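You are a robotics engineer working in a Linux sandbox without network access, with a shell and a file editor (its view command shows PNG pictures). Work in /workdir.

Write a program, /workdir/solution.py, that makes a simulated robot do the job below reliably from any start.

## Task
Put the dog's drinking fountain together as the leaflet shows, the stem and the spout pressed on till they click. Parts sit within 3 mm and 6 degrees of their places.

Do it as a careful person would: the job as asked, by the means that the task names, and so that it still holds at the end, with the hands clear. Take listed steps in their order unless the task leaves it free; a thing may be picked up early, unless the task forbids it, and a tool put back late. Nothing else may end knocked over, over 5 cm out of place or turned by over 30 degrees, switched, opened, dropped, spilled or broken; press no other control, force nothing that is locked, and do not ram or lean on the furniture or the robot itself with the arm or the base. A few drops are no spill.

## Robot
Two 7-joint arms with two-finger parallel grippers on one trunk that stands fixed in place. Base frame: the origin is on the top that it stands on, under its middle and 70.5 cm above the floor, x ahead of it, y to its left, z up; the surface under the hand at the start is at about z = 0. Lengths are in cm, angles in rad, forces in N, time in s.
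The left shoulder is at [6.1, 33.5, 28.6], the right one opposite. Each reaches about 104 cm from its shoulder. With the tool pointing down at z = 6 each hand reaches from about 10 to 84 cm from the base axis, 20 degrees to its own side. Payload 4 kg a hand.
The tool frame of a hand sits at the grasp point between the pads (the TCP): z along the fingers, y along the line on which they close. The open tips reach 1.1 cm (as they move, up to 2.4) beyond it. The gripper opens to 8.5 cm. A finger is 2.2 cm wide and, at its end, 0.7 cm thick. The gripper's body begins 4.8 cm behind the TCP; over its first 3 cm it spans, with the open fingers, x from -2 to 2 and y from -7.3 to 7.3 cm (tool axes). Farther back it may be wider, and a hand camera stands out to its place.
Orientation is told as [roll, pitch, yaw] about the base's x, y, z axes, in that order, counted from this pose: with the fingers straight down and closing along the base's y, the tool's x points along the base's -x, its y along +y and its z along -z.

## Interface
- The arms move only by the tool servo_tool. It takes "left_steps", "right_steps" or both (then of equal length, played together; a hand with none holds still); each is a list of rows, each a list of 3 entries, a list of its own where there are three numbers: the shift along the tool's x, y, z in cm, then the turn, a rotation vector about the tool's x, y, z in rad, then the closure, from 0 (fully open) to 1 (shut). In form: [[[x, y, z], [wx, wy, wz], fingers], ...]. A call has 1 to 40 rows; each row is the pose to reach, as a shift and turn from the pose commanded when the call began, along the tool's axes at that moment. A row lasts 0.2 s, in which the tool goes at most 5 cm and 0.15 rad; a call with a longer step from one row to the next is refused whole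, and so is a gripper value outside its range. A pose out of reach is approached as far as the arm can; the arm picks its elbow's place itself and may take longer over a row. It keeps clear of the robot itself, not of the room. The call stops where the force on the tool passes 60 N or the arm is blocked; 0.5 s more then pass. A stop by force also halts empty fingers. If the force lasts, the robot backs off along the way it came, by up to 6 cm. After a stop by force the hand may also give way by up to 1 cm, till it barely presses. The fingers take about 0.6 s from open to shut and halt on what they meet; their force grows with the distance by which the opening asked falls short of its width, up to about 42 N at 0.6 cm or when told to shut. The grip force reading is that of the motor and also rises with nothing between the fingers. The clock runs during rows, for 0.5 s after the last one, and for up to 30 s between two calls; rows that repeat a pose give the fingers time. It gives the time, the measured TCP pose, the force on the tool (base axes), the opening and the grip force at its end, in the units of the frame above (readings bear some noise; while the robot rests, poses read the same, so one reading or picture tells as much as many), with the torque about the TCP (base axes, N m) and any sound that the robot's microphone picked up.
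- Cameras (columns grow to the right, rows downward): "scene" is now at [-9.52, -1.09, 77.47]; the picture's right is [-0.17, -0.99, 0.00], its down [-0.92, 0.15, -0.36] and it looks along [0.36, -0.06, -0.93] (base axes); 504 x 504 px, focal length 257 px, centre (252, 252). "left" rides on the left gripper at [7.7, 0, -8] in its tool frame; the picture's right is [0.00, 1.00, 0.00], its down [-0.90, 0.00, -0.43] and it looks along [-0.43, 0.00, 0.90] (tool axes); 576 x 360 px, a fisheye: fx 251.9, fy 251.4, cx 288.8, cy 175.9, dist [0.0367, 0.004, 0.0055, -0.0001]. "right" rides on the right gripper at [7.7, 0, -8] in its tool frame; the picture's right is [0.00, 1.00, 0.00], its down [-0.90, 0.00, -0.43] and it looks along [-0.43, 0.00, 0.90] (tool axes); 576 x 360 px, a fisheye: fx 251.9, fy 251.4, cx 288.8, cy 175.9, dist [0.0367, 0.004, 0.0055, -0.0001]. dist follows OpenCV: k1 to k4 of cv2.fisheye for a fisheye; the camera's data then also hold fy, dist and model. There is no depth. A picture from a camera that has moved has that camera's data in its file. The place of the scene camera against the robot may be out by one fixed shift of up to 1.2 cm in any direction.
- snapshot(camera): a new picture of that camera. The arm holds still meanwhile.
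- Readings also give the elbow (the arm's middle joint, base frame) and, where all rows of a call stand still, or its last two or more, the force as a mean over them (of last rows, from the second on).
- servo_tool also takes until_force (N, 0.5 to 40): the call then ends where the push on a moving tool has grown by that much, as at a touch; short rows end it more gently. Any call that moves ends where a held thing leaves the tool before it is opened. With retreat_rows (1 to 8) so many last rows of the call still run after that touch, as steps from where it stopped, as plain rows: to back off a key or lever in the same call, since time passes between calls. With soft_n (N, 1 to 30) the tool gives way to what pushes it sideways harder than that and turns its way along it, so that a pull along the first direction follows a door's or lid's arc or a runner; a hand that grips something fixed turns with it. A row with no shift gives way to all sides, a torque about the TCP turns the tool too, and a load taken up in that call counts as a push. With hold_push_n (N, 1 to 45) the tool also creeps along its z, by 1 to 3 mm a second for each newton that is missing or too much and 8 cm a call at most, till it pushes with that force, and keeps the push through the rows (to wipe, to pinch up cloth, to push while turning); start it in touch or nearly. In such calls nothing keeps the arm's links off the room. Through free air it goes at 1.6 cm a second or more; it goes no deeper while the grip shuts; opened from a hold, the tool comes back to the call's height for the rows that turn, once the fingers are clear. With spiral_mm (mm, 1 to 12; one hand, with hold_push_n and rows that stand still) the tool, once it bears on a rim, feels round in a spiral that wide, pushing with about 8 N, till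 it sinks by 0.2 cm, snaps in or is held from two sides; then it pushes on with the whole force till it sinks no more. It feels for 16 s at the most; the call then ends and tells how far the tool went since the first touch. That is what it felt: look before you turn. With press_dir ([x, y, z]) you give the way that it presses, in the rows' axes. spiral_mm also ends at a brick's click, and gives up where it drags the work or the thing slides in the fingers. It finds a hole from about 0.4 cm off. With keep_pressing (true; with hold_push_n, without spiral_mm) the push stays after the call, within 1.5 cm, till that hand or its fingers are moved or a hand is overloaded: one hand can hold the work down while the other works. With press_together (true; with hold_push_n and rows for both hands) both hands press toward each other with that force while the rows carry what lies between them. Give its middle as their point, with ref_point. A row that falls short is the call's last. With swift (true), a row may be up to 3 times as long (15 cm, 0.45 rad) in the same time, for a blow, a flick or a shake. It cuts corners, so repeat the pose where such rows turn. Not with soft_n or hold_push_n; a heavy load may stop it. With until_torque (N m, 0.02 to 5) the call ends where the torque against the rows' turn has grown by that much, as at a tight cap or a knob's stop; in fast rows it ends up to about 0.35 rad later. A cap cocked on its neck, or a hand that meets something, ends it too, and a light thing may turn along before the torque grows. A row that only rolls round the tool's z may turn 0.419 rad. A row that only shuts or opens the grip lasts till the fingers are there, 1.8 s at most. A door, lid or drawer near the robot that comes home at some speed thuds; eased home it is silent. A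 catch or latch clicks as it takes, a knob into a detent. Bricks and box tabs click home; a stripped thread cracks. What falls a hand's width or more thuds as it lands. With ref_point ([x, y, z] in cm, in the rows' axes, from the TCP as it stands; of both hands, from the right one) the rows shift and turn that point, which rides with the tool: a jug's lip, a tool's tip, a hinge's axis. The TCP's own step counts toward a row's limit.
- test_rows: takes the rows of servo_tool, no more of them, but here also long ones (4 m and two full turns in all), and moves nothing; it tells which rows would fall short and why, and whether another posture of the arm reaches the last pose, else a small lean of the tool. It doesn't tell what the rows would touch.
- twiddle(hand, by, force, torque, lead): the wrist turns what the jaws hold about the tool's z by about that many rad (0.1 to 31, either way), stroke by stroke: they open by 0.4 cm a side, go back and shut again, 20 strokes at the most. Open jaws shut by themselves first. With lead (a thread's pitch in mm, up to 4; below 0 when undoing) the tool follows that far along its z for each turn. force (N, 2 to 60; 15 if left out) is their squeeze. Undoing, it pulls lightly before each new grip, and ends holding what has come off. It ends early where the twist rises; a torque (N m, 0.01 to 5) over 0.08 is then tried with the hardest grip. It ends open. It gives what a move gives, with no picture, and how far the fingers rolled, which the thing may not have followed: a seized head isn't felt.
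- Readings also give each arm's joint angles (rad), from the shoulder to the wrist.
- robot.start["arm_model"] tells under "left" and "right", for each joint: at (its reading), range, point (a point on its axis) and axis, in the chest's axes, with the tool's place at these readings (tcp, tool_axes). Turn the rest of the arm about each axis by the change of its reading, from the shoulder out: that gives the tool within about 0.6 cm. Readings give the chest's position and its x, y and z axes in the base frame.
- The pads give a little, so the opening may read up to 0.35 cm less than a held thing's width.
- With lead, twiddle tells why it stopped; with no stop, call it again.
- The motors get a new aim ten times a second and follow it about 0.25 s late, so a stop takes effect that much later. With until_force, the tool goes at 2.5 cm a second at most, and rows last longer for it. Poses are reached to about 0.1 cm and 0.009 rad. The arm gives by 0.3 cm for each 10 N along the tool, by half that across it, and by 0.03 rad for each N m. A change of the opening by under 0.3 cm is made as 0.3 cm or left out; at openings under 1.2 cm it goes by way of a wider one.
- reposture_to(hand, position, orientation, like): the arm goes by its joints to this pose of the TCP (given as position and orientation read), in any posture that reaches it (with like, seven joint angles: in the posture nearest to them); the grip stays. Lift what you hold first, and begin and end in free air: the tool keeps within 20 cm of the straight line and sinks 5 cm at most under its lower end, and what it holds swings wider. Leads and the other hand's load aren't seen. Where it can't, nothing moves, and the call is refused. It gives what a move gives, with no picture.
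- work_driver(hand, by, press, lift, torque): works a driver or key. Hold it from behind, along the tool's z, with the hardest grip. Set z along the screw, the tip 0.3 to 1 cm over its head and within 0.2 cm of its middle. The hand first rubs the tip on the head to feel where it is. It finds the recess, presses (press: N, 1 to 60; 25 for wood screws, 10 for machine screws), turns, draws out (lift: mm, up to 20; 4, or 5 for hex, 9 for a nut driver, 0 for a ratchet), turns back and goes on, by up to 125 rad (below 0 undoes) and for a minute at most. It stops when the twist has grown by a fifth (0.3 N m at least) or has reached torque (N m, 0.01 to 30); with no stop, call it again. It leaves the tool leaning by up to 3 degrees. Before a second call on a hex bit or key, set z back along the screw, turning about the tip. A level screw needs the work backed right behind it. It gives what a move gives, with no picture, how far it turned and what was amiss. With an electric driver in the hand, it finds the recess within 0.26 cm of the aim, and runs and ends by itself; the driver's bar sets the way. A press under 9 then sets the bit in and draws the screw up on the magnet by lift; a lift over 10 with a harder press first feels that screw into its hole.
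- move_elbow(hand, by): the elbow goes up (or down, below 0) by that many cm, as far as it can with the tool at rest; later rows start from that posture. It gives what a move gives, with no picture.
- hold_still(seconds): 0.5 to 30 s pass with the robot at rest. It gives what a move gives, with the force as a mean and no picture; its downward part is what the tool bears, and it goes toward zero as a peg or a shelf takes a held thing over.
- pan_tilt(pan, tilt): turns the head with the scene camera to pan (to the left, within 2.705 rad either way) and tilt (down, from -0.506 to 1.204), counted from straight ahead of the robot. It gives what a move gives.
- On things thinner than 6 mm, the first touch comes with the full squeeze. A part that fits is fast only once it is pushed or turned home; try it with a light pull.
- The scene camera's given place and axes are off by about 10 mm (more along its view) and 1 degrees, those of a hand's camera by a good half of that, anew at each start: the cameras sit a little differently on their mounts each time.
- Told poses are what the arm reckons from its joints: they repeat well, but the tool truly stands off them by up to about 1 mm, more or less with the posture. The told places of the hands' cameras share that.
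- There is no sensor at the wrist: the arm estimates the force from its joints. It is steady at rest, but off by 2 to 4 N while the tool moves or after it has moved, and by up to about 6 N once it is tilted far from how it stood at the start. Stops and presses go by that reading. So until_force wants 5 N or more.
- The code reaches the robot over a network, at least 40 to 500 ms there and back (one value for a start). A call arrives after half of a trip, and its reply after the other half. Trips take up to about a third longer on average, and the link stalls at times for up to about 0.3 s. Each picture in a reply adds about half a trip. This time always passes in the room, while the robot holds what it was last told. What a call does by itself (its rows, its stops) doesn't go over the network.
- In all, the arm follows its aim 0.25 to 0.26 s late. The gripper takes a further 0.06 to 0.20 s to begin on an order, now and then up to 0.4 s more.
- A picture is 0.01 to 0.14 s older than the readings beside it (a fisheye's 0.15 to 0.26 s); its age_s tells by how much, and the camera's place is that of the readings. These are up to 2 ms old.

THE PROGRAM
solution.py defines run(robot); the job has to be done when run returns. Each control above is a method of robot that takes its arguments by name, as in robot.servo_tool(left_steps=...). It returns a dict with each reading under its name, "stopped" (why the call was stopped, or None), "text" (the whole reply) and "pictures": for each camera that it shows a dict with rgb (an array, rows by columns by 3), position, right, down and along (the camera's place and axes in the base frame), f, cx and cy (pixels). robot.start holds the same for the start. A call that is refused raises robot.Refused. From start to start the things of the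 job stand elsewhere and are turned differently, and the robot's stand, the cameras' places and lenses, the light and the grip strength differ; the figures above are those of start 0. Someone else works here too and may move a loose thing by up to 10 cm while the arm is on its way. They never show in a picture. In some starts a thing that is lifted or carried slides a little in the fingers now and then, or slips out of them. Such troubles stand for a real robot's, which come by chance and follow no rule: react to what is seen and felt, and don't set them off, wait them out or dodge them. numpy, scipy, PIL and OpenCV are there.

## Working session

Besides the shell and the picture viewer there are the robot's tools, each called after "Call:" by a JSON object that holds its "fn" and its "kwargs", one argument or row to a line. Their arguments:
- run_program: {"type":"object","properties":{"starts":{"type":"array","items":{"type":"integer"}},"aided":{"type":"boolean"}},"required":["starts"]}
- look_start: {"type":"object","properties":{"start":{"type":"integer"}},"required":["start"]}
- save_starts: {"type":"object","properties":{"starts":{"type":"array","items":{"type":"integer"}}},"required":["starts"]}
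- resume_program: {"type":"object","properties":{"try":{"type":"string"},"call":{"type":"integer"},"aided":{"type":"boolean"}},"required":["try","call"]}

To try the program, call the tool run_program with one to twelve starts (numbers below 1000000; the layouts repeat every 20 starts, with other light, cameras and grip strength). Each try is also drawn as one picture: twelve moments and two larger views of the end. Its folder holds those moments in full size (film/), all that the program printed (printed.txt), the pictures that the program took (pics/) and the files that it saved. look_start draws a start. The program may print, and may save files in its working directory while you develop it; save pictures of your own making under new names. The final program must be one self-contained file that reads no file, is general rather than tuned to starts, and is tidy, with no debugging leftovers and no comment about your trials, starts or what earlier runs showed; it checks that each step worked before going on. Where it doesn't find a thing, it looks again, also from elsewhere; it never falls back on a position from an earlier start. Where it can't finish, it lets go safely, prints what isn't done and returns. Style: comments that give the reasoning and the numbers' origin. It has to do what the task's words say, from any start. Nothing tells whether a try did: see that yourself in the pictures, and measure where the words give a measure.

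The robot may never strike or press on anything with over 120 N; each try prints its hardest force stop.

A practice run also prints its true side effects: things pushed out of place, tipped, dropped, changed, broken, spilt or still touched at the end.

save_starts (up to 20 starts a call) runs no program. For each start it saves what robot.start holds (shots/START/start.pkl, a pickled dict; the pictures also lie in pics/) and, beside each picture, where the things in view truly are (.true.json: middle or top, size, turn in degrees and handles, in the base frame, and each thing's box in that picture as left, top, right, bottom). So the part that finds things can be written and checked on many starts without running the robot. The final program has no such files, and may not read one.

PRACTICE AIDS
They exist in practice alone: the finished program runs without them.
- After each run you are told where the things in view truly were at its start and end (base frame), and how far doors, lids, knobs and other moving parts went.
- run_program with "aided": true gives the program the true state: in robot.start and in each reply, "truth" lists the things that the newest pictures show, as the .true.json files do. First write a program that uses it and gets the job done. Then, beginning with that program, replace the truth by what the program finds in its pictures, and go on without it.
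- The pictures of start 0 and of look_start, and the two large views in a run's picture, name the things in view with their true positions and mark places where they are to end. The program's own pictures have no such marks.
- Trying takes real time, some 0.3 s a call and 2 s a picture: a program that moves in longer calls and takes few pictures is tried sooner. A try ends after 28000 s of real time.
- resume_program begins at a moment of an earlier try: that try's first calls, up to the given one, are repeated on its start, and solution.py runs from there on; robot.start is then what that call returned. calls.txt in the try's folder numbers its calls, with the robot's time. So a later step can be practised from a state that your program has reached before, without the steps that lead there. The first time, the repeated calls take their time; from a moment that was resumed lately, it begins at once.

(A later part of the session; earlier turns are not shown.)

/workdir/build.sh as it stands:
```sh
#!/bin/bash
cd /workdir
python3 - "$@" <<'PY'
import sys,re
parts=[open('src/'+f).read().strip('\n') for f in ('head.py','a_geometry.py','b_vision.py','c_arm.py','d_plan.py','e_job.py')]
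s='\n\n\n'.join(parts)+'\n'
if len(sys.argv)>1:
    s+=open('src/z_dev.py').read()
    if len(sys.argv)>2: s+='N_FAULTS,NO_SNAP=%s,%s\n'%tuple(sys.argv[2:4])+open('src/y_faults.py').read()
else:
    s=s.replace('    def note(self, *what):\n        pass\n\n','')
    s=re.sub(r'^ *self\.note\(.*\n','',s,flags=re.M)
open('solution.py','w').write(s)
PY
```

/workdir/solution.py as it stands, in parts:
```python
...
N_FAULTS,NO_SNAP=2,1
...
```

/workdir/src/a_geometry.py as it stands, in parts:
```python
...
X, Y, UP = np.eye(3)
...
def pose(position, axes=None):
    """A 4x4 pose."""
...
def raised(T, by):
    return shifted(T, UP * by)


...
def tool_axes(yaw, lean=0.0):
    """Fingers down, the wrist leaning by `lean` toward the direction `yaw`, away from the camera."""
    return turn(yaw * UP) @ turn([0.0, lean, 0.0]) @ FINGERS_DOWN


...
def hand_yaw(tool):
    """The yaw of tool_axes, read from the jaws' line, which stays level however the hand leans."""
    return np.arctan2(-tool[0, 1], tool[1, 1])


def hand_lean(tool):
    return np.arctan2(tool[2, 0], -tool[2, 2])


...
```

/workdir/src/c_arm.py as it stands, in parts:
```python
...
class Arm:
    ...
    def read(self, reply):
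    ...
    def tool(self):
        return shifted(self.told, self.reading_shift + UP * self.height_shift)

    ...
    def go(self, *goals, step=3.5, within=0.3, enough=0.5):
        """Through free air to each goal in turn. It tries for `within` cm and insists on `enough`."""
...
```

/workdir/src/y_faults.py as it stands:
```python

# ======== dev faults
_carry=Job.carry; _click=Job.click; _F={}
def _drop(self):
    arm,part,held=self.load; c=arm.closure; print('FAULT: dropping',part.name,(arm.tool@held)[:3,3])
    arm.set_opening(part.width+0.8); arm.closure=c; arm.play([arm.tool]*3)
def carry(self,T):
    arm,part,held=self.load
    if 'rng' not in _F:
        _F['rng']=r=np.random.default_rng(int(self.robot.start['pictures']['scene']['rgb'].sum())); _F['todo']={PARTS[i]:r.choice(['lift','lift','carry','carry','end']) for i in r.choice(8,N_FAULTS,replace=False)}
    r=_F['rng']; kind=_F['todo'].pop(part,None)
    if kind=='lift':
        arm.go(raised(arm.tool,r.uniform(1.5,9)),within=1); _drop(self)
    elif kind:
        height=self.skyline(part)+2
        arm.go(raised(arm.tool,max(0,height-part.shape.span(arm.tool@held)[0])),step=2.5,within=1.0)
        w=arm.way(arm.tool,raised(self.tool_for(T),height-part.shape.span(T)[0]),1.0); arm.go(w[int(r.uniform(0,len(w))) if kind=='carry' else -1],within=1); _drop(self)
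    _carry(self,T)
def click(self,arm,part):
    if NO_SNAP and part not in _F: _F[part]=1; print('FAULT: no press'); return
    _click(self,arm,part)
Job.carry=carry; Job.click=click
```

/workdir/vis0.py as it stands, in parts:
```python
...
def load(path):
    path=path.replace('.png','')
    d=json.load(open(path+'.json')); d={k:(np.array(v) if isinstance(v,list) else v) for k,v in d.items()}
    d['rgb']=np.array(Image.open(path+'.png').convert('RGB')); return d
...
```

Call:
{"fn": "run_program", "kwargs": {
  "starts": [3,11,18,41],
  "aided": true
}}

```text
start 3: the program ran to its end; ended at 477 s after 305 calls; force stops 0; side effects: none; picture: runs/023_start3/film.png
truly, at the start (base frame, cm): fountain basin middle [24.5, -7.4, 3.5], turned -90.0 degrees; fountain pump middle [20.4, 27.9, 2.7], turned -90.0 degrees; foam sleeve middle [20.4, 37.4, 1.6], turned -90.0 degrees; filter holder middle [30.2, 33.9, 1.9], turned -90.0 degrees; drinking dish middle [25.2, -39.6, 1.7], turned -92.0 degrees; carbon filter middle [21.1, -25.0, 1.5], turned -92.0 degrees; carbon filter middle [30.1, -25.2, 1.5], turned -92.0 degrees; riser stem middle [20.3, 19.9, 4.7], turned -90.0 degrees; fountain spout middle [30.3, 19.4, 2.0], turned -90.0 degrees; fountain leaflet middle [48.4, 24.2, 13.3], turned -89.0 degrees; filter tray middle [25.3, -34.6, 0.6], turned -92.0 degrees; pump tray middle [25.4, 29.9, 1.2], turned -90.0 degrees; coffee dripper middle [45.7, -62.8, 15.9], turned 170.0 degrees
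truly, at the end (base frame, cm): fountain basin middle [24.5, -7.4, 3.5], turned -90.0 degrees; filter holder middle [24.5, -7.4, 6.7], turned -90.0 degrees; drinking dish middle [24.5, -7.5, 9.5], turned -62.0 degrees; carbon filter middle [24.4, -11.7, 6.7], turned -178.0 degrees; riser stem middle [24.4, -7.5, 8.5], turned -57.0 degrees; fountain spout middle [24.4, -7.5, 12.9], turned -154.0 degrees; coffee dripper middle [45.7, -62.8, 15.9], turned 170.0 degrees; coffee mill crank middle [24.0, -73.7, 19.8], turned to 0.0 degrees (shut 0.0, open 360.0); coffee pad middle [35.0, -57.5, 1.8], turned 0.0 degrees; coffee pad middle [35.0, -57.5, 0.6], turned 0.0 degrees; coffee mill middle [24.0, -67.0, 8.3], turned -90.0 degrees; coffee carafe middle [45.4, -62.7, 5.8], turned 170.0 degrees; coffee mill drawer middle [21.8, -67.0, 3.2], slid to 0.0 (shut 0.0, open 7.5); filter tray middle [25.3, -34.6, 0.6], turned -92.0 degrees; pump tray middle [25.3, 29.9, 1.2], turned -90.0 degrees; fountain leaflet middle [48.4, 24.2, 13.3], turned -89.0 degrees
truly, parts that move: coffee mill crank turns from 0 (shut) to 360 (open) degrees: 0 at the start, 0 to 0 on the way, 0 at the end; coffee mill drawer slides from 0 (shut) to 75 (open) mm: 0 at the start, 0 to 0 on the way, 0 at the end
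FAULT: dropping pump [20.42 27.89  5.14]
the pump has left the fingers
FAULT: dropping foam sleeve [29.15 -7.43 10.75]
the foam sleeve has left the fingers
FAULT: no press
the stem hasn't clicked; pressing on its top
the spout isn't where it was seen
FAULT: no press
the spout hasn't clicked; pressing on its top
lowest elbow 46.71 cpu 83 t 476.9

start 11: the program ran to its end; ended at 496 s after 286 calls; force stops 0; side effects: none; picture: runs/023_start11/film.png
truly, at the start (base frame, cm): fountain basin middle [24.1, -8.1, 3.5], turned -72.0 degrees; fountain pump middle [20.8, 21.4, 2.7], turned -87.0 degrees; foam sleeve middle [20.4, 30.9, 1.6], turned -87.0 degrees; filter holder middle [30.3, 27.9, 1.9], turned -87.0 degrees; drinking dish middle [26.7, -45.2, 1.7], turned -90.0 degrees; carbon filter middle [22.2, -30.7, 1.5], turned -90.0 degrees; carbon filter middle [31.2, -30.7, 1.5], turned -90.0 degrees; riser stem middle [21.2, 13.4, 4.7], turned -87.0 degrees; fountain spout middle [31.2, 13.4, 2.0], turned -87.0 degrees; fountain leaflet middle [49.0, 18.0, 13.3], turned -90.0 degrees; coffee dripper middle [45.7, -67.8, 15.9], turned 170.0 degrees; coffee carafe middle [45.4, -67.7, 5.8], turned 170.0 degrees; coffee pad middle [35.0, -62.5, 1.8], turned 0.0 degrees; coffee pad middle [35.0, -62.5, 0.6], turned 0.0 degrees; filter tray middle [26.7, -40.2, 0.6], turned -90.0 degrees
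truly, at the end (base frame, cm): fountain basin middle [24.1, -8.1, 3.5], turned -72.0 degrees; foam sleeve middle [24.1, -8.1, 2.8], turned -112.0 degrees; filter holder middle [24.1, -8.1, 6.7], turned -72.0 degrees; drinking dish middle [24.2, -8.2, 9.5], turned -34.0 degrees; carbon filter middle [25.4, -12.2, 6.7], turned -133.0 degrees; riser stem middle [24.2, -8.1, 8.5], turned -102.0 degrees; fountain spout middle [24.2, -8.1, 12.9], turned -148.0 degrees; coffee dripper middle [45.7, -67.8, 15.9], turned 170.0 degrees; coffee pad middle [35.0, -62.5, 1.8], turned 0.0 degrees; filter tray middle [26.7, -40.2, 0.6], turned -90.0 degrees; coffee pad middle [35.0, -62.5, 0.6], turned 0.0 degrees; coffee mill crank middle [24.0, -78.7, 19.8], turned to 0.0 degrees (shut 0.0, open 360.0); coffee mill middle [24.0, -72.0, 8.3], turned -90.0 degrees; coffee carafe middle [45.4, -67.7, 5.8], turned 170.0 degrees; coffee mill drawer middle [21.8, -72.0, 3.2], slid to 0.0 (shut 0.0, open 7.5); pump tray middle [25.8, 23.6, 1.2], turned -87.0 degrees
truly, parts that move: coffee mill drawer slides from 0 (shut) to 75 (open) mm: 0 at the start, 0 to 0 on the way, 0 at the end; coffee mill crank turns from 0 (shut) to 360 (open) degrees: 0 at the start, 0 to 0 on the way, 0 at the end
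FAULT: no press
the stem hasn't clicked; pressing on its top
FAULT: dropping filter holder [30.42 27.88  4.3 ]
the filter holder has left the fingers
FAULT: dropping spout [31.26 13.51  2.25]
the spout has left the fingers
FAULT: no press
the spout hasn't clicked; pressing on its top
lowest elbow 48.31 cpu 80 t 495.6

start 18: the program ran to its end; ended at 455 s after 283 calls; force stops 0; side effects: none; picture: runs/023_start18/film.png
truly, at the start (base frame, cm): fountain basin middle [28.7, -11.8, 3.5], turned -92.0 degrees; fountain pump middle [24.6, 21.3, 2.7], turned -81.0 degrees; foam sleeve middle [23.1, 30.7, 1.6], turned -81.0 degrees; filter holder middle [33.3, 28.9, 1.9], turned -81.0 degrees; drinking dish middle [30.1, -45.5, 1.7], turned -84.0 degrees; carbon filter middle [24.1, -31.6, 1.5], turned -84.0 degrees; carbon filter middle [33.0, -30.5, 1.5], turned -84.0 degrees; riser stem middle [25.9, 13.5, 4.7], turned -81.0 degrees; fountain spout middle [35.9, 14.6, 2.0], turned -81.0 degrees; filter tray middle [29.6, -40.5, 0.6], turned -84.0 degrees; fountain leaflet middle [53.9, 19.9, 13.3], turned -90.0 degrees; coffee dripper middle [50.7, -67.8, 15.9], turned 170.0 degrees; coffee pad middle [40.0, -62.5, 1.8], turned 0.0 degrees; coffee pad middle [40.0, -62.5, 0.6], turned 0.0 degrees; coffee carafe middle [50.4, -67.7, 5.8], turned 170.0 degrees
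truly, at the end (base frame, cm): fountain basin middle [28.7, -11.8, 3.5], turned -92.0 degrees; filter holder middle [28.8, -11.7, 6.7], turned -92.0 degrees; drinking dish middle [28.8, -11.8, 9.5], turned 38.0 degrees; carbon filter middle [28.7, -16.0, 6.7], turned -155.0 degrees; fountain spout middle [28.8, -11.8, 12.9], turned -81.0 degrees; coffee dripper middle [50.7, -67.8, 15.9], turned 170.0 degrees; coffee mill crank middle [29.0, -78.7, 19.8], turned to 0.0 degrees (shut 0.0, open 360.0); filter tray middle [29.6, -40.5, 0.6], turned -84.0 degrees; coffee pad middle [40.0, -62.5, 1.8], turned 0.0 degrees; coffee pad middle [40.0, -62.5, 0.6], turned 0.0 degrees; coffee mill middle [29.0, -72.0, 8.3], turned -90.0 degrees; coffee mill drawer middle [26.8, -72.0, 3.2], slid to 0.0 (shut 0.0, open 7.5); coffee carafe middle [50.4, -67.7, 5.8], turned 170.0 degrees; pump tray middle [29.2, 24.1, 1.2], turned -81.0 degrees; fountain leaflet middle [53.9, 19.9, 13.3], turned -90.0 degrees; cup of coffee beans middle [36.0, -83.0, 3.5], turned 0.0 degrees
truly, parts that move: coffee mill drawer slides from 0 (shut) to 75 (open) mm: 0 at the start, 0 to 0 on the way, 0 at the end; coffee mill crank turns from 0 (shut) to 360 (open) degrees: 0 at the start, 0 to 0 on the way, 0 at the end
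FAULT: dropping foam sleeve [23.   30.76  4.87]
the foam sleeve has left the fingers
FAULT: no press
the stem hasn't clicked; pressing on its top
FAULT: dropping dish [ 30.22 -45.32   4.39]
the dish has left the fingers
FAULT: no press
the spout hasn't clicked; pressing on its top
lowest elbow 48.4 cpu 65 t 455.2

start 41: the program ran to its end; ended at 506 s after 284 calls; force stops 0; side effects: none; picture: runs/023_start41/film.png
truly, at the start (base frame, cm): fountain basin middle [28.0, -7.7, 3.5], turned -91.0 degrees; fountain pump middle [25.5, 23.0, 2.7], turned -86.0 degrees; foam sleeve middle [24.8, 32.5, 1.6], turned -86.0 degrees; filter holder middle [34.9, 29.7, 1.9], turned -86.0 degrees; drinking dish middle [29.5, -46.8, 1.7], turned -79.0 degrees; carbon filter middle [22.4, -33.4, 1.5], turned -79.0 degrees; carbon filter middle [31.2, -31.7, 1.5], turned -79.0 degrees; riser stem middle [26.0, 15.1, 4.7], turned -86.0 degrees; fountain spout middle [36.0, 15.2, 2.0], turned -86.0 degrees; fountain leaflet middle [54.0, 18.0, 13.3], turned -90.0 degrees; coffee dripper middle [50.7, -67.8, 15.9], turned 170.0 degrees; filter tray middle [28.5, -41.9, 0.6], turned -79.0 degrees; coffee carafe middle [50.4, -67.7, 5.8], turned 170.0 degrees; coffee pad middle [40.0, -62.5, 1.8], turned 0.0 degrees; coffee pad middle [40.0, -62.5, 0.6], turned 0.0 degrees; pump tray middle [30.3, 25.4, 1.2], turned -86.0 degrees
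truly, at the end (base frame, cm): fountain basin middle [28.0, -7.6, 3.5], turned -91.0 degrees; filter holder middle [27.9, -7.7, 6.7], turned -91.0 degrees; drinking dish middle [27.8, -7.7, 9.5], turned -34.0 degrees; carbon filter middle [27.8, -11.9, 6.7], turned -76.0 degrees; riser stem middle [27.9, -7.7, 8.5], turned -72.0 degrees; fountain spout middle [27.9, -7.7, 12.9], turned -110.0 degrees; coffee dripper middle [50.7, -67.8, 15.9], turned 170.0 degrees; filter tray middle [28.5, -41.9, 0.6], turned -79.0 degrees; coffee mill crank middle [29.0, -78.7, 19.8], turned to 0.0 degrees (shut 0.0, open 360.0); coffee pad middle [40.0, -62.5, 1.8], turned 0.0 degrees; coffee pad middle [40.0, -62.5, 0.6], turned 0.0 degrees; coffee mill middle [29.0, -72.0, 8.3], turned -90.0 degrees; coffee mill drawer middle [26.8, -72.0, 3.2], slid to 0.0 (shut 0.0, open 7.5); coffee carafe middle [50.4, -67.7, 5.8], turned 170.0 degrees; pump tray middle [30.3, 25.4, 1.2], turned -86.0 degrees; cup of coffee beans middle [36.0, -83.0, 3.5], turned 0.0 degrees
truly, parts that move: coffee mill drawer slides from 0 (shut) to 75 (open) mm: 0 at the start, 0 to 0 on the way, 0 at the end; coffee mill crank turns from 0 (shut) to 360 (open) degrees: 0 at the start, 0 to 0 on the way, 0 at the end
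FAULT: no press
the stem hasn't clicked; pressing on its top
FAULT: dropping first filter [ 26.65 -22.97  14.55]
the first filter has left the fingers
FAULT: dropping spout [36.1  15.14  6.2 ]
the spout has left the fingers
FAULT: no press
the spout hasn't clicked; pressing on its top
lowest elbow 46.73 cpu 62 t 506.1
```

```bash
cd /workdir && cat > ver.py <<'E'
"""last true place of each part against the basin (aided runs)"""
import sys,glob,pickle,numpy as np
Z={'fountain pump':3.1,'foam sleeve':2.8,'riser stem':8.5,'filter holder':6.7,'carbon filter':6.7,'drinking dish':9.5,'fountain spout':12.9}
for d in sorted(glob.glob('runs/'+sys.argv[1]+'*')):
    L=pickle.load(open(d+'/log.pkl','rb')); last={}; b=None; fm=0
    for n,kw,r in L:
        tr=r.get('truth') or []
        if n!='snapshot': continue
        for t in tr:
            if t['name']=='fountain basin': b=t
        if b is None: continue
        a=np.radians(b['yaw']); R=np.array([[np.cos(a),np.sin(a)],[-np.sin(a),np.cos(a)]])
        for t in tr:
            if t['name'] in Z:
                p=R@(np.array(t['centre'][:2])-b['centre'][:2]); k=t['name'].split()[-1]
                if k=='filter':
                    if np.linalg.norm(p)>8: continue
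                    k+='+' if p[0]>0 else '-'; p[0]=abs(p[0])-4.2
                last[k]=(np.linalg.norm(p),t['centre'][2]-Z[t['name']],t.get('tilt'))
    print(d[5:],' '.join('%s %.2f/%+.1f/%s%s'%(k,*v,' !!' if v[0]>0.3 or abs(v[1])>0.25 or v[2]>5 else '') for k,v in last.items()),len(last))
E
python3 ver.py 02[23]; grep -A32 "dropping foam" runs/023_start3/dev.txt | cut -c1-170; grep -A25 "dropping first" runs/023_start41/dev.txt | cut -c1-170;  grep -A12 "no press" runs/023_start41/dev.txt | cut -c1-170
```

```text
022_start0 pump 0.10/+0.0/0 sleeve 0.10/+0.0/0 holder 0.10/+0.0/0 dish 0.14/+0.0/0 stem 0.10/+0.0/0 spout 0.10/+0.0/0 filter+ 0.23/+0.0/0 filter- 0.07/+0.0/0 8
022_start10 pump 0.10/+0.0/0 sleeve 0.00/+0.0/0 holder 0.14/+0.0/0 dish 0.20/+0.0/0 stem 0.10/+0.0/0 spout 0.10/+0.0/0 filter+ 0.17/+0.0/0 filter- 0.06/+0.0/0 8
022_start3 pump 0.00/+0.0/0 sleeve 38.77/-1.2/0 !! holder 41.69/-4.8/0 !! dish 32.21/-7.8/0 !! stem 27.62/-3.8/0 !! spout 27.42/-10.9/0 !! 6
022_start4 pump 0.00/+0.0/0 sleeve 0.00/+0.0/0 holder 0.10/+0.0/0 dish 0.00/+0.0/0 stem 0.00/+0.0/0 spout 0.00/+0.0/0 filter+ 0.13/+0.0/0 filter- 0.12/+0.0/0 8
022_start5 pump 0.00/+0.0/0 sleeve 0.00/+0.0/0 holder 0.14/+0.0/0 dish 0.10/+0.0/0 stem 0.00/+0.0/0 spout 0.00/+0.0/0 filter+ 0.16/+0.0/0 filter- 0.20/+0.0/0 8
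023_start11 pump 0.10/+0.0/0 sleeve 0.00/+0.0/0 holder 0.00/+0.0/0 dish 0.14/+0.0/0 stem 0.10/+0.0/0 spout 0.10/+0.0/0 filter+ 0.11/+0.0/0 filter- 0.01/+0.0/0 8
023_start18 pump 0.10/+0.0/0 sleeve 0.10/+0.0/0 holder 0.14/+0.0/0 dish 0.10/+0.0/0 stem 0.10/+0.0/0 spout 0.10/+0.0/0 filter+ 0.15/+0.0/0 filter- 0.12/+0.0/0 8
023_start3 pump 0.14/+0.0/0 sleeve 0.14/+0.0/0 holder 0.00/+0.0/0 dish 0.10/+0.0/0 stem 0.14/+0.0/0 spout 0.14/+0.0/0 filter+ 0.14/+0.0/0 filter- 0.10/+0.0/0 8
023_start41 pump 0.14/+0.0/0 sleeve 0.20/+0.0/0 holder 0.14/+0.0/0 dish 0.22/+0.0/0 stem 0.14/+0.0/0 spout 0.14/+0.0/0 filter+ 0.16/+0.0/0 filter- 0.20/+0.0/0 8
FAULT: dropping foam sleeve [29.15 -7.43 10.75]
  .88 grip foam sleeve 0.09 [-0.6  -0.01  2.76] err [-0.47 -0.42  9.71] tilt 1/9
the foam sleeve has left the fingers
  .91 spot filter holder 0.96 [30.17 33.95  0.4 ] err [-0.03  0.05  0.  ] tilt 0/0 yaw 0.1
  .91 spot stem 0.97 [20.42 19.93  0.4 ] err [ 0.12  0.03 -0.1 ] tilt 0/0
  .91 spot spout 1.00 [30.38 19.47  0.4 ] err [ 0.08  0.07 -0.05] tilt 0/0
  .93 spot filter holder 0.94 [30.16 33.95  0.4 ] err [-0.04  0.05  0.  ] tilt 0/0 yaw 0.2
  .93 spot stem 0.98 [20.42 19.95  0.4 ] err [ 0.12  0.05 -0.1 ] tilt 0/0
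  .93 spot spout 1.00 [30.38 19.48  0.4 ] err [ 0.08  0.08 -0.05] tilt 0/0
  .96 spot second filter 0.99 [ 21.16 -24.96   0.4 ] err [0.06 0.04 0.  ] tilt 0/0
  .96 spot first filter 0.98 [ 30.12 -25.21   0.4 ] err [ 0.02 -0.01  0.  ] tilt 0/0
  .96 spot foam sleeve 0.76 [29.76 -7.04  0.4 ] err [ 0.16 -0.04 -0.8 ] tilt 0/9
  .100 basin  1.00 [24.42 -7.49  0.02] err [-0.08 -0.09] yaw 0.3
  .100 close foam sleeve 0.99 [29.38 -7.12  1.22] err [-0.09 -0.1   0.02] tilt 6/9
  .102 explore foam sleeve 0.98 [29.33 -7.09  1.29] err [-0.12 -0.09  0.08] tilt 7/9
  .102 plan foam sleeve right yaw -0.00 lean -0.00 cost 1.86 [29.58 -7.11  3.83]
  .104 confirm foam sleeve 0.85 [29.39 -7.12  1.29] err [-0.21 -0.12  0.09] tilt 0/9
  .106 confirm foam sleeve 0.62 [29.18 -7.14  1.29] err [-0.42 -0.04  0.09] tilt 0/9
  .110 grip foam sleeve 0.56 [ 0.42 -0.01  2.52] err [-0.43 -0.08  0.12] tilt 1/9
  .110 basin  0.99 [24.42 -7.48  0.03] err [-0.08 -0.08] yaw 0.3
  .112 grip foam sleeve 0.59 [ 0.41 -0.01  2.53] err [-0.39 -0.11  0.14] tilt 1/9
   #115 t=228.7 ['stopped in row 6 (right hand): the held thing left the tool; the commanded pose is now the measured one']
  .116 down foam sleeve short 0.01 F [ 1.  -2.1 -0.6] at [24.25 -7.54  3.21] yaw 0.00 lean 0.00
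  .122 basin  0.97 [24.42 -7.46  0.03] err [-0.08 -0.06] yaw 0.3
  .122 close foam sleeve 0.89 [24.24 -7.54  1.53] err [-0.14 -0.05 -0.07] tilt 1/0
  .125 spot filter holder 0.95 [30.2  33.96  0.4 ] err [0.   0.06 0.  ] tilt 0/0 yaw 0.1
  .125 spot stem 0.98 [20.45 19.95  0.4 ] err [ 0.15  0.05 -0.1 ] tilt 0/0
  .125 spot spout 1.00 [30.43 19.48  0.4 ] err [ 0.13  0.08 -0.05] tilt 0/0
  .129 close stem 0.98 [20.39 19.93  0.3 ] err [ 0.12  0.01 -0.2 ] tilt 0/0
  .129 plan stem left yaw -0.52 lean 0.15 cost 0.97 [20.65 19.75  5.6 ]
  .131 confirm stem 0.93 [20.44 19.88  0.4 ] err [ 0.14 -0.02 -0.1 ] tilt 0/0
  .133 confirm stem 0.86 [20.45 19.88  0.4 ] err [ 0.15 -0.02 -0.1 ] tilt 0/0
  .137 grip stem 0.86 [-0.58 -0.03  5.43] err [ 0.2  -0.05 -0.27] tilt 1/0
FAULT: dropping first filter [ 26.65 -22.97  14.55]
   #148 t=263.5 ['heard: thud']
  .152 grip first filter 0.13 [-0.59  0.03  3.5 ] err [ 5.33 11.95 13.44] tilt 1/21
the first filter has left the fingers
  .154 spot dish 0.86 [ 29.36 -46.8    0.4 ] err [-0.14 -0.    0.  ] tilt 0/0
  .154 spot first filter 0.98 [ 31.05 -31.75   0.4 ] err [-0.15 -0.05  0.  ] tilt 0/0
  .158 close first filter 1.00 [ 31.09 -31.73   0.44] err [-0.12 -0.05  0.04] tilt 1/0
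  .160 explore first filter 1.00 [ 31.04 -31.72   0.49] err [-0.16 -0.04  0.09] tilt 1/0
  .160 plan first filter right yaw -1.31 lean -0.00 cost 1.39 [ 31.08 -31.78   3.62]
  .162 confirm first filter 1.00 [ 31.07 -31.81   0.4 ] err [-0.13 -0.11  0.  ] tilt 0/0
  .164 confirm first filter 1.00 [ 31.03 -31.81   0.4 ] err [-0.17 -0.11  0.  ] tilt 0/0
  .168 grip first filter 0.98 [0.05 0.   3.2 ] err [-0.17 -0.17 -0.07] tilt 1/1
  .168 basin  1.00 [27.77 -7.82  0.04] err [-0.23 -0.22] yaw 0.1
  .168 mate stem 0.74 [27.68 -7.82  4.2 ] err [-0.22 -0.12 -0.1 ] tilt 0/0
  .168 mate filter holder 0.89 [27.76 -7.88  5.2 ] err [-0.24 -0.18 -0.  ] tilt 0/0 yaw 0.4
  .170 grip first filter 0.83 [0.05 0.   3.2 ] err [-0.1  -0.19 -0.1 ] tilt 1/1
  .172 down first filter short -0.01 F [-0.9  1.1 -0.1] at [ 27.72 -12.05   5.59] yaw -1.25 lean 0.00
  .178 basin  1.00 [27.78 -7.74  0.05] err [-0.22 -0.14] yaw 0.1
  .178 close first filter 0.85 [ 27.61 -11.95   5.54] err [-0.16 -0.07 -0.06] tilt 2/0
  .180 spot dish 0.87 [ 29.35 -46.79   0.4 ] err [-0.15  0.01  0.  ] tilt 0/0
  .180 spot second filter 0.75 [ 23.87 -28.54   0.4 ] err [-0.23 -0.14 -0.6 ] tilt 0/21
  .184 close second filter 0.97 [ 23.88 -28.16   1.07] err [-0.16 -0.11  0.01] tilt 19/21
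  .184 plan second filter right yaw -1.87 lean -0.15 cost 2.04 [ 24.27 -28.69   4.44]
  .186 confirm second filter 0.93 [ 23.84 -28.24   1.07] err [-0.19 -0.18  0.01] tilt 19/21
  .188 confirm second filter 0.87 [ 23.83 -28.24   1.07] err [-0.2  -0.18  0.01] tilt 19/21
  .192 grip second filter 0.82 [0.7  0.   3.36] err [-0.09 -0.21 -0.  ] tilt 1/3
FAULT: no press
  .99 basin  1.00 [27.98 -7.73  0.01] err [-0.02 -0.13] yaw 0.1
  .99 close stem 0.97 [27.81 -7.68  4.27] err [ 0.06 -0.1  -0.13] tilt 1/0
the stem hasn't clicked; pressing on its top
  .102 pressed stem 15
   #103 t=189.3 ['heard: snap']
  .103 pressed stem 25
  .109 basin  1.00 [27.94 -7.71  0.  ] err [-0.06 -0.11] yaw 0.1
  .109 close stem 0.97 [27.83 -7.7   4.21] err [-0.03 -0.01 -0.09] tilt 0/0
  .111 spot filter holder 0.90 [34.84 29.66  0.4 ] err [-0.06 -0.04  0.  ] tilt 0/0 yaw -0.1
  .111 spot spout 1.00 [36.03 15.25  0.4 ] err [ 0.03  0.05 -0.05] tilt 0/0
  .115 close filter holder 0.88 [34.89 29.64  0.39] err [-0.01 -0.06 -0.01] tilt 0/0 yaw 0.0
  .115 plan filter holder left yaw 1.64 lean -0.00 cost 0.82 [34.9  29.63  3.94]
--
FAULT: no press
  .273 basin  1.00 [27.96 -7.69  0.01] err [-0.04 -0.09] yaw 0.1
  .273 close spout 0.96 [27.89 -7.67 11.46] err [ 0.   -0.08  0.01] tilt 0/0
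the spout hasn't clicked; pressing on its top
  .276 pressed spout 15
   #277 t=494.4 ['heard: snap']
  .277 pressed spout 25
  .283 basin  1.00 [27.93 -7.73 -0.  ] err [-0.07 -0.13] yaw 0.1
  .283 close spout 0.97 [27.9  -7.74 11.37] err [ 0.01 -0.06  0.02] tilt 1/0
lowest elbow 46.73 cpu 62 t 506.1
```

```bash
cd /workdir && python3 - <<'E'
s=open('src/y_faults.py').read()
s=s.replace("r.choice(['lift','lift','carry','carry','end']) for i in r.choice(8,N_FAULTS,replace=False)}","r.choice(KINDS) for i in r.choice(WHICH,N_FAULTS,replace=False)}")
s=s.replace("    elif kind:\n","""    elif kind=='tilt':
        arm.go(raised(arm.tool,r.uniform(5,7)),within=1)
        with suppress(Trouble): arm.go(pose(arm.tool[:3,3],tool_axes(hand_yaw(arm.tool),min(1.3,hand_lean(arm.tool)+r.uniform(0.8,1.1)))),within=1)
        _drop(self); arm.go(pose(arm.tool[:3,3]+UP*4,tool_axes(hand_yaw(arm.tool),0.35)),within=1)
    elif kind:
""")
s=s.replace("_F={}","_F={}; KINDS=['tilt','tilt','carry','end']; WHICH=[0,1,2,2,4,7]")
open('src/y_faults.py','w').write(s)
E
./build.sh dev 2 0 && python3 -c "import solution"
```

```text
(no output)
```

Call:
{"fn": "run_program", "kwargs": {
  "starts": [20,22,26,29,34],
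  "aided": true
}}

```text
start 20: the program ran to its end; ended at 622 s after 278 calls; force stops 0; side effects: none; picture: runs/024_start20/film.png
truly, at the start (base frame, cm): fountain basin middle [28.1, -7.3, 3.5], turned -78.0 degrees; fountain pump middle [23.7, 22.6, 2.7], turned -80.0 degrees; foam sleeve middle [22.1, 32.0, 1.6], turned -80.0 degrees; filter holder middle [32.3, 30.2, 1.9], turned -80.0 degrees; drinking dish middle [29.1, -44.3, 1.7], turned -97.0 degrees; carbon filter middle [26.3, -29.4, 1.5], turned -97.0 degrees; carbon filter middle [35.3, -30.5, 1.5], turned -97.0 degrees; riser stem middle [25.1, 14.7, 4.7], turned -80.0 degrees; fountain spout middle [35.0, 16.0, 2.0], turned -80.0 degrees; fountain leaflet middle [54.0, 18.0, 13.3], turned -90.0 degrees; filter tray middle [29.7, -39.4, 0.6], turned -97.0 degrees
truly, at the end (base frame, cm): fountain basin middle [28.1, -7.3, 3.5], turned -78.0 degrees; fountain pump middle [28.1, -7.3, 3.1], turned -36.0 degrees; foam sleeve middle [28.1, -7.3, 2.8], turned -22.0 degrees; filter holder middle [32.3, 30.2, 1.9], turned -80.0 degrees; drinking dish middle [29.1, -44.3, 1.7], turned -97.0 degrees; carbon filter middle [26.3, -29.4, 1.5], turned -97.0 degrees; carbon filter middle [35.3, -30.5, 1.5], turned -97.0 degrees; riser stem middle [22.9, 22.7, 1.4], turned -33.0 degrees; fountain spout middle [35.0, 16.0, 2.0], turned -80.0 degrees; coffee dripper middle [50.7, -67.8, 15.9], turned 170.0 degrees; coffee mill crank middle [29.0, -78.7, 19.8], turned to 0.0 degrees (shut 0.0, open 360.0); filter tray middle [29.7, -39.4, 0.6], turned -97.0 degrees; coffee pad middle [40.0, -62.5, 1.8], turned 0.0 degrees; coffee mill middle [29.0, -72.0, 8.3], turned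 -90.0 degrees; coffee mill drawer middle [26.8, -72.0, 3.2], slid to 0.0 (shut 0.0, open 7.5); coffee carafe middle [50.4, -67.7, 5.8], turned 170.0 degrees
truly, parts that move: coffee mill drawer slides from 0 (shut) to 75 (open) mm: 0 at the start, 0 to 0 on the way, 0 at the end; coffee mill crank turns from 0 (shut) to 360 (open) degrees: 0 at the start, 0 to 0 on the way, 0 at the end
the foam sleeve isn't where it was seen
FAULT: dropping stem [20.55 15.88  9.33]
the stem has left the fingers
something is in the way of the fingers at the stem
something is in the way of the fingers at the stem
something is in the way of the fingers at the stem
something is in the way of the fingers at the stem
the stem isn't in its place; not done: stem, filter holder, first filter, second filter, dish, spout
lowest elbow 41.49 cpu 236 t 622.4

start 22: the program ran to its end; ended at 660 s after 278 calls; force stops 0; side effects: none; picture: runs/024_start22/film.png
truly, at the start (base frame, cm): fountain basin middle [22.9, -2.3, 3.5], turned -97.0 degrees; fountain pump middle [21.7, 25.2, 2.7], turned -90.0 degrees; foam sleeve middle [21.7, 34.7, 1.6], turned -90.0 degrees; filter holder middle [31.5, 31.2, 1.9], turned -90.0 degrees; drinking dish middle [26.0, -39.7, 1.7], turned -92.0 degrees; carbon filter middle [21.9, -25.1, 1.5], turned -92.0 degrees; carbon filter middle [30.9, -25.3, 1.5], turned -92.0 degrees; riser stem middle [21.7, 17.2, 4.7], turned -90.0 degrees; fountain spout middle [31.7, 16.7, 2.0], turned -90.0 degrees; fountain leaflet middle [49.0, 23.0, 13.3], turned -90.0 degrees; pump tray middle [26.7, 27.2, 1.2], turned -90.0 degrees; filter tray middle [26.1, -34.7, 0.6], turned -92.0 degrees
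truly, at the end (base frame, cm): fountain basin middle [22.7, -2.1, 3.5], turned -95.0 degrees; fountain pump middle [22.7, -2.1, 3.1], turned -103.0 degrees; foam sleeve middle [22.7, -2.1, 2.8], turned -104.0 degrees; filter holder middle [31.5, 31.2, 1.9], turned -90.0 degrees; drinking dish middle [26.0, -39.7, 1.7], turned -92.0 degrees; carbon filter middle [21.9, -25.1, 1.5], turned -92.0 degrees; carbon filter middle [30.9, -25.3, 1.5], turned -92.0 degrees; riser stem middle [21.9, 25.5, 1.4], turned -33.0 degrees; fountain spout middle [31.7, 16.7, 2.0], turned -90.0 degrees; coffee dripper middle [45.7, -62.8, 15.9], turned 170.0 degrees; coffee mill crank middle [24.0, -73.7, 19.8], turned to 0.0 degrees (shut 0.0, open 360.0); coffee pad middle [35.0, -57.5, 1.8], turned 0.0 degrees; coffee pad middle [35.0, -57.5, 0.6], turned 0.0 degrees; coffee mill middle [24.0, -67.0, 8.3], turned -90.0 degrees; coffee carafe middle [45.4, -62.7, 5.8], turned 170.0 degrees; coffee mill drawer middle [21.8, -67.0, 3.2], slid to 0.0 (shut 0.0, open 7.5)
truly, parts that move: coffee mill crank turns from 0 (shut) to 360 (open) degrees: 0 at the start, 0 to 0 on the way, 0 at the end; coffee mill drawer slides from 0 (shut) to 75 (open) mm: 0 at the start, 0 to 0 on the way, 0 at the end
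FAULT: dropping stem [24.5   8.82 10.93]
the stem has left the fingers
something is in the way of the fingers at the stem
something is in the way of the fingers at the stem
something is in the way of the fingers at the stem
the stem isn't in its place; not done: stem, filter holder, first filter, second filter, dish, spout
lowest elbow 40.09 cpu 247 t 660.0

start 26: the program ran to its end; ended at 851 s after 363 calls; force stops 0; side effects: none; picture: runs/024_start26/film.png
truly, at the start (base frame, cm): fountain basin middle [27.8, -15.8, 3.5], turned -98.0 degrees; fountain pump middle [23.1, 15.7, 2.7], turned -88.0 degrees; foam sleeve middle [22.6, 25.2, 1.6], turned -88.0 degrees; filter holder middle [32.6, 22.1, 1.9], turned -88.0 degrees; drinking dish middle [29.7, -51.1, 1.7], turned -87.0 degrees; carbon filter middle [24.4, -36.9, 1.5], turned -87.0 degrees; carbon filter middle [33.4, -36.4, 1.5], turned -87.0 degrees; riser stem middle [23.4, 7.7, 4.7], turned -88.0 degrees; fountain spout middle [33.4, 7.7, 2.0], turned -88.0 degrees; coffee dripper middle [50.7, -72.8, 15.9], turned 170.0 degrees; coffee pad middle [40.0, -67.5, 1.8], turned 0.0 degrees; coffee pad middle [40.0, -67.5, 0.6], turned 0.0 degrees; coffee carafe middle [50.4, -72.7, 5.8], turned 170.0 degrees; filter tray middle [29.4, -46.1, 0.6], turned -87.0 degrees; coffee mill crank middle [29.0, -83.7, 19.8], turned to 0.0 degrees (shut 0.0, open 360.0); coffee mill middle [29.0, -77.0, 8.3], turned -90.0 degrees
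truly, at the end (base frame, cm): fountain basin middle [27.8, -15.8, 3.5], turned -98.0 degrees; filter holder middle [27.7, -16.0, 6.7], turned -99.0 degrees; drinking dish middle [27.8, -16.1, 9.5], turned -21.0 degrees; carbon filter middle [27.1, -20.2, 6.7], turned -158.0 degrees; riser stem middle [27.8, -16.0, 8.5], turned -107.0 degrees; fountain spout middle [27.8, -16.0, 12.9], turned -43.0 degrees; filter tray middle [29.4, -46.1, 0.6], turned -87.0 degrees; coffee pad middle [40.0, -67.5, 1.8], turned 0.0 degrees; coffee dripper middle [50.7, -72.8, 15.9], turned 170.0 degrees; coffee pad middle [40.0, -67.5, 0.6], turned 0.0 degrees; coffee mill crank middle [29.0, -83.7, 19.8], turned to 0.0 degrees (shut 0.0, open 360.0); coffee mill middle [29.0, -77.0, 8.3], turned -90.0 degrees; coffee mill drawer middle [26.8, -77.0, 3.2], slid to 0.0 (shut 0.0, open 7.5); coffee carafe middle [50.4, -72.7, 5.8], turned 170.0 degrees; pump tray middle [28.0, 17.9, 1.2], turned -88.0 degrees
truly, parts that move: coffee mill crank turns from 0 (shut) to 360 (open) degrees: 0 at the start, 0 to 0 on the way, 0 at the end; coffee mill drawer slides from 0 (shut) to 75 (open) mm: 0 at the start, 0 to 0 on the way, 0 at the end
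FAULT: dropping spout [31.22  7.65  7.73]
the spout has left the fingers
the spout isn't where it was seen
the spout isn't where it was seen
the basin doesn't show where it was; looking for it
the spout stops 1.8 cm above its place; lining it up again
the basin doesn't show where it was; looking for it
the spout stops 1.8 cm above its place; lining it up again
the spout stops 1.8 cm above its place; lining it up again
the spout doesn't go in
the spout isn't where it was seen
lowest elbow 36.91 cpu 157 t 850.8

start 29: the program ran to its end; ended at 644 s after 316 calls; force stops 0; side effects: none; picture: runs/024_start29/film.png
truly, at the start (base frame, cm): fountain basin middle [24.9, -6.2, 3.5], turned -86.0 degrees; fountain pump middle [19.7, 27.3, 2.7], turned -93.0 degrees; foam sleeve middle [20.2, 36.8, 1.6], turned -93.0 degrees; filter holder middle [29.8, 32.8, 1.9], turned -93.0 degrees; drinking dish middle [24.6, -42.1, 1.7], turned -90.0 degrees; carbon filter middle [20.1, -27.7, 1.5], turned -90.0 degrees; carbon filter middle [29.1, -27.6, 1.5], turned -90.0 degrees; riser stem middle [19.2, 19.4, 4.7], turned -93.0 degrees; fountain spout middle [29.2, 18.3, 2.0], turned -93.0 degrees; fountain leaflet middle [48.9, 23.6, 13.3], turned -91.0 degrees; filter tray middle [24.6, -37.1, 0.6], turned -90.0 degrees; coffee dripper middle [45.7, -62.8, 15.9], turned 170.0 degrees; pump tray middle [24.8, 29.0, 1.2], turned -93.0 degrees; coffee pad middle [35.0, -57.5, 1.8], turned 0.0 degrees; coffee pad middle [35.0, -57.5, 0.6], turned 0.0 degrees; coffee carafe middle [45.4, -62.7, 5.8], turned 170.0 degrees
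truly, at the end (base frame, cm): fountain basin middle [24.9, -6.2, 3.5], turned -86.0 degrees; filter holder middle [24.9, -6.2, 6.7], turned -86.0 degrees; drinking dish middle [24.9, -6.2, 9.5], turned -59.0 degrees; carbon filter middle [25.2, -10.4, 6.7], turned -162.0 degrees; riser stem middle [24.9, -6.2, 8.5], turned -146.0 degrees; fountain spout middle [24.9, -6.2, 12.9], turned -54.0 degrees; coffee dripper middle [45.7, -62.8, 15.9], turned 170.0 degrees; coffee mill crank middle [24.0, -73.7, 19.8], turned to 0.0 degrees (shut 0.0, open 360.0); coffee pad middle [35.0, -57.5, 1.8], turned 0.0 degrees; coffee pad middle [35.0, -57.5, 0.6], turned 0.0 degrees; coffee mill middle [24.0, -67.0, 8.3], turned -90.0 degrees; coffee carafe middle [45.4, -62.7, 5.8], turned 170.0 degrees; filter tray middle [24.6, -37.1, 0.6], turned -90.0 degrees; coffee mill drawer middle [21.8, -67.0, 3.2], slid to 0.0 (shut 0.0, open 7.5); pump tray middle [24.8, 29.0, 1.2], turned -93.0 degrees; fountain leaflet middle [50.4, 24.3, 13.3], turned -90.0 degrees
truly, parts that move: coffee mill crank turns from 0 (shut) to 360 (open) degrees: 0 at the start, 0 to 0 on the way, 0 at the end; coffee mill drawer slides from 0 (shut) to 75 (open) mm: 0 at the start, 0 to 0 on the way, 0 at the end
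FAULT: dropping stem [29.9  -6.24 10.75]
the stem has left the fingers
FAULT: dropping spout [29.92 -6.27 14.49]
the spout has left the fingers
lowest elbow 48.5 cpu 239 t 644.4

start 34: the program ran to its end; ended at 381 s after 111 calls; force stops 1, the hardest at 64 N; side effects: none; picture: runs/024_start34/film.png
truly, at the start (base frame, cm): fountain basin middle [23.3, -11.4, 3.5], turned -89.0 degrees; fountain pump middle [19.9, 23.6, 2.7], turned -93.0 degrees; foam sleeve middle [20.4, 33.0, 1.6], turned -93.0 degrees; filter holder middle [30.0, 29.0, 1.9], turned -93.0 degrees; drinking dish middle [24.9, -46.7, 1.7], turned -94.0 degrees; carbon filter middle [21.3, -31.9, 1.5], turned -94.0 degrees; carbon filter middle [30.3, -32.5, 1.5], turned -94.0 degrees; riser stem middle [19.4, 15.6, 4.7], turned -93.0 degrees; fountain spout middle [29.4, 14.5, 2.0], turned -93.0 degrees; fountain leaflet middle [49.0, 18.0, 13.3], turned -90.0 degrees; filter tray middle [25.2, -41.7, 0.6], turned -94.0 degrees; coffee dripper middle [45.7, -67.8, 15.9], turned 170.0 degrees; coffee pad middle [35.0, -62.5, 1.8], turned 0.0 degrees; coffee pad middle [35.0, -62.5, 0.6], turned 0.0 degrees; coffee carafe middle [45.4, -67.7, 5.8], turned 170.0 degrees
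truly, at the end (base frame, cm): fountain basin middle [23.3, -11.4, 3.5], turned -89.0 degrees; fountain pump middle [16.8, 22.4, 2.7], turned -100.0 degrees; foam sleeve middle [20.4, 33.0, 1.6], turned -93.0 degrees; filter holder middle [30.0, 29.0, 1.9], turned -93.0 degrees; drinking dish middle [24.9, -46.7, 1.7], turned -94.0 degrees; carbon filter middle [21.3, -31.9, 1.5], turned -94.0 degrees; carbon filter middle [30.3, -32.5, 1.5], turned -94.0 degrees; riser stem middle [19.4, 15.6, 4.7], turned -93.0 degrees; fountain spout middle [29.4, 14.5, 2.0], turned -93.0 degrees; coffee dripper middle [45.7, -67.8, 15.9], turned 170.0 degrees; coffee pad middle [35.0, -62.5, 1.8], turned 0.0 degrees; filter tray middle [25.2, -41.7, 0.6], turned -94.0 degrees; coffee mill crank middle [24.0, -78.7, 19.8], turned to -0.0 degrees (shut 0.0, open 360.0); coffee pad middle [35.0, -62.5, 0.6], turned 0.0 degrees; coffee mill middle [24.0, -72.0, 8.3], turned -90.0 degrees; coffee carafe middle [45.4, -67.7, 5.8], turned 170.0 degrees
truly, parts that move: coffee mill crank turns from 0 (shut) to 360 (open) degrees: 0 at the start, 0 to 0 on the way, -0 at the end; coffee mill drawer slides from 0 (shut) to 75 (open) mm: 0 at the start, 0 to 0 on the way, 0 at the end
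FAULT: dropping pump [17.09 22.69  7.59]
the pump has left the fingers
the pump isn't found; not done: pump, foam sleeve, stem, filter holder, first filter, second filter, dish, spout
lowest elbow 33.8 cpu 225 t 381.0
```

```bash
cd /workdir && python3 ver.py 024; grep -A400 "dropping" runs/024_start20/dev.txt | grep -v " spot " | cut -c1-175 | head -60
```

```text
024_start20 pump 0.00/+0.0/0 sleeve 0.00/+0.0/0 holder 37.73/-4.8/0 !! dish 37.01/-7.8/0 !! stem 30.22/-7.1/92 !! spout 24.30/-10.9/0 !! 6
024_start22 pump 0.00/+0.0/0 sleeve 0.00/+0.0/0 holder 34.44/-4.8/0 !! dish 37.74/-7.8/0 !! stem 27.51/-7.1/92 !! spout 20.84/-10.9/0 !! 6
024_start26 pump 0.14/+0.0/1 sleeve 0.10/+0.0/0 holder 0.22/+0.0/0 dish 0.30/+0.0/0 !! stem 0.20/+0.0/1 spout 0.20/+0.0/1 filter+ 0.27/+0.0/0 filter- 0.10/+0.0/0 8
024_start29 pump 0.00/+0.0/0 sleeve 0.00/+0.0/0 holder 0.00/+0.0/0 dish 0.00/+0.0/0 stem 0.00/+0.0/0 spout 0.00/+0.0/0 filter+ 0.01/+0.0/0 filter- 0.01/+0.0/0 8
024_start34 pump 34.42/-0.4/0 !! sleeve 44.49/-1.2/0 !! holder 40.95/-4.8/0 !! dish 35.34/-7.8/0 !! stem 27.28/-3.8/0 !! spout 26.61/-10.9/0 !! 6
FAULT: dropping stem [20.55 15.88  9.33]
  .101 grip stem 0.08 [-0.02 -0.04  5.29] err [ 14.43 -24.72  12.68] tilt 1/75
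the stem has left the fingers
  .107 close stem 0.73 [22.58 18.02  2.98] err [-0.19  0.02 -0.06] tilt 102/75
  .109 explore stem 0.87 [14.56 16.82  1.06] err [-0.11  0.03 -0.1 ] tilt 76/75
  .109 plan stem left yaw 0.15 lean 0.67 cost 2.70 [19.32 17.54  3.29]
  .111 confirm stem 0.80 [14.59 16.8   1.06] err [-0.08  0.01 -0.1 ] tilt 76/75
something is in the way of the fingers at the stem
  .119 close stem 0.91 [14.56 16.8   1.24] err [-0.13  0.01  0.12] tilt 75/75
  .121 explore stem 0.92 [14.55 16.79  1.17] err [-0.13  0.    0.03] tilt 75/75
  .121 plan stem left yaw 0.15 lean 0.75 cost 4.16 [19.35 17.52  3.33]
  .123 confirm stem 0.83 [14.62 16.82  1.17] err [-0.06  0.03  0.03] tilt 75/75
something is in the way of the fingers at the stem
  .131 close stem 0.86 [14.58 16.8   1.1 ] err [-0.08  0.02 -0.13] tilt 77/75
  .133 explore stem 0.90 [14.56 16.78  1.15] err [-0.1   0.01 -0.08] tilt 77/75
  .133 plan stem left yaw 0.16 lean 0.75 cost 5.70 [19.39 17.54  3.23]
  .135 confirm stem 0.72 [14.62 16.79  1.15] err [-0.05  0.03 -0.08] tilt 77/75
something is in the way of the fingers at the stem
  .143 close stem 0.91 [14.57 16.79  1.12] err [-0.1   0.01 -0.11] tilt 77/75
  .145 explore stem 0.92 [14.56 16.77  1.13] err [-0.1  0.  -0.1] tilt 77/75
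  .145 plan stem left yaw 0.16 lean 0.75 cost 7.21 [19.39 17.53  3.21]
  .147 confirm stem 0.78 [14.56 16.79  1.13] err [-0.1   0.02 -0.1 ] tilt 77/75
something is in the way of the fingers at the stem
  .155 close stem 0.85 [14.58 16.81  1.2 ] err [-0.1   0.02  0.05] tilt 75/75
  .157 explore stem 0.90 [14.58 16.79  1.14] err [-0.1   0.01 -0.03] tilt 76/75
  .157 plan stem left yaw 0.15 lean 0.67 cost 8.62 [19.33 17.52  3.36]
  .159 confirm stem 0.94 [14.56 16.82  1.14] err [-0.11  0.03 -0.03] tilt 76/75
  .161 confirm stem 0.97 [14.6  16.79  1.14] err [-0.08  0.01 -0.03] tilt 76/75
  .162 setdown stem left ('yaw -0.50 lean 0.92 tilt 1.57', array([18.77, 26.07,  1.53]))
  .172 close stem 0.84 [18.66 26.09  1.58] err [-0.16  0.06  0.1 ] tilt 91/92
  .174 explore stem 0.88 [18.66 26.08  1.51] err [-0.16  0.05  0.01] tilt 91/92
  .174 plan stem left yaw -0.50 lean 0.22 cost 9.42 [22.64 23.89  3.15]
  .176 confirm stem 0.87 [18.7  26.1   1.51] err [-0.13  0.07  0.01] tilt 91/92
  .178 confirm stem 0.83 [18.72 26.08  1.51] err [-0.1   0.05  0.01] tilt 91/92
  .179 setdown stem left ('yaw -0.25 lean 0.20 tilt 1.57', array([18.38, 25.1 ,  1.54]))
  .189 close stem 0.89 [18.33 25.12  1.59] err [-0.09  0.11  0.06] tilt 92/92
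  .191 explore stem 0.92 [18.32 25.12  1.44] err [-0.1   0.1  -0.05] tilt 91/92
  .191 plan stem left yaw -0.25 lean 0.22 cost 12.53 [22.73 24.01  3.09]
  .193 confirm stem 0.86 [18.31 25.11  1.44] err [-0.11  0.09 -0.05] tilt 91/92
  .195 confirm stem 0.82 [18.37 25.12  1.44] err [-0.05  0.1  -0.05] tilt 91/92
  .196 setdown stem left ('yaw -0.25 lean 0.21 tilt 1.57', array([18.38, 25.08,  1.53]))
  .206 close stem 0.82 [18.21 24.63  1.47] err [-0.2   0.06  0.04] tilt 91/92
  .208 explore stem 0.87 [18.2  24.63  1.45] err [-0.21  0.05 -0.03] tilt 91/92
  .208 plan stem left yaw -0.23 lean 0.22 cost 14.09 [22.62 23.57  3.1 ]
  .210 confirm stem 0.83 [18.21 24.66  1.45] err [-0.2   0.08 -0.03] tilt 91/92
  .212 confirm stem 0.81 [18.27 24.62  1.45] err [-0.15  0.04 -0.03] tilt 91/92
  .213 setdown stem left ('yaw -0.25 lean 0.21 tilt 1.57', array([18.38, 25.08,  1.53]))
  .223 close stem 0.88 [18.21 24.46  1.68] err [-0.1   0.08  0.15] tilt 92/92
  .225 explore stem 0.89 [18.2  24.44  1.45] err [-0.12  0.06 -0.01] tilt 91/92
  .225 plan stem right yaw -0.24 lean -0.15 cost 15.28 [22.04 23.52  3.04]
  .228 confirm stem 0.88 [18.52 24.39  1.45] err [ 0.2   0.01 -0.01] tilt 91/92
  .229 confirm stem 0.87 [18.53 24.38  1.45] err [ 0.21  0.   -0.01] tilt 91/92
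  .231 confirm stem 0.96 [18.6  24.36  1.45] err [ 0.28 -0.02 -0.01] tilt 91/92
  .232 setdown stem right ('yaw 1.00 lean -0.16 tilt 1.57', array([21.39, 19.11,  1.55]))
  .242 close stem 0.94 [21.2  18.95  1.64] err [ 0.07 -0.03  0.09] tilt 92/92
  .244 explore stem 0.88 [21.21 18.93  1.56] err [ 0.09 -0.05  0.05] tilt 92/92
  .244 plan stem right yaw 1.00 lean -0.45 cost 7.90 [23.07 21.8   3.24]
   repost 550.8 right [-1.246, 0.548, -1.826, 1.805, 0.532, 1.501, 2.18] [11.61, -53.69, 64.81]
  .249 confirm stem 0.96 [21.27 19.03  1.56] err [0.15 0.06 0.05] tilt 92/92
  .251 confirm stem 0.99 [21.27 18.97  1.56] err [ 0.14 -0.    0.05] tilt 92/92
```

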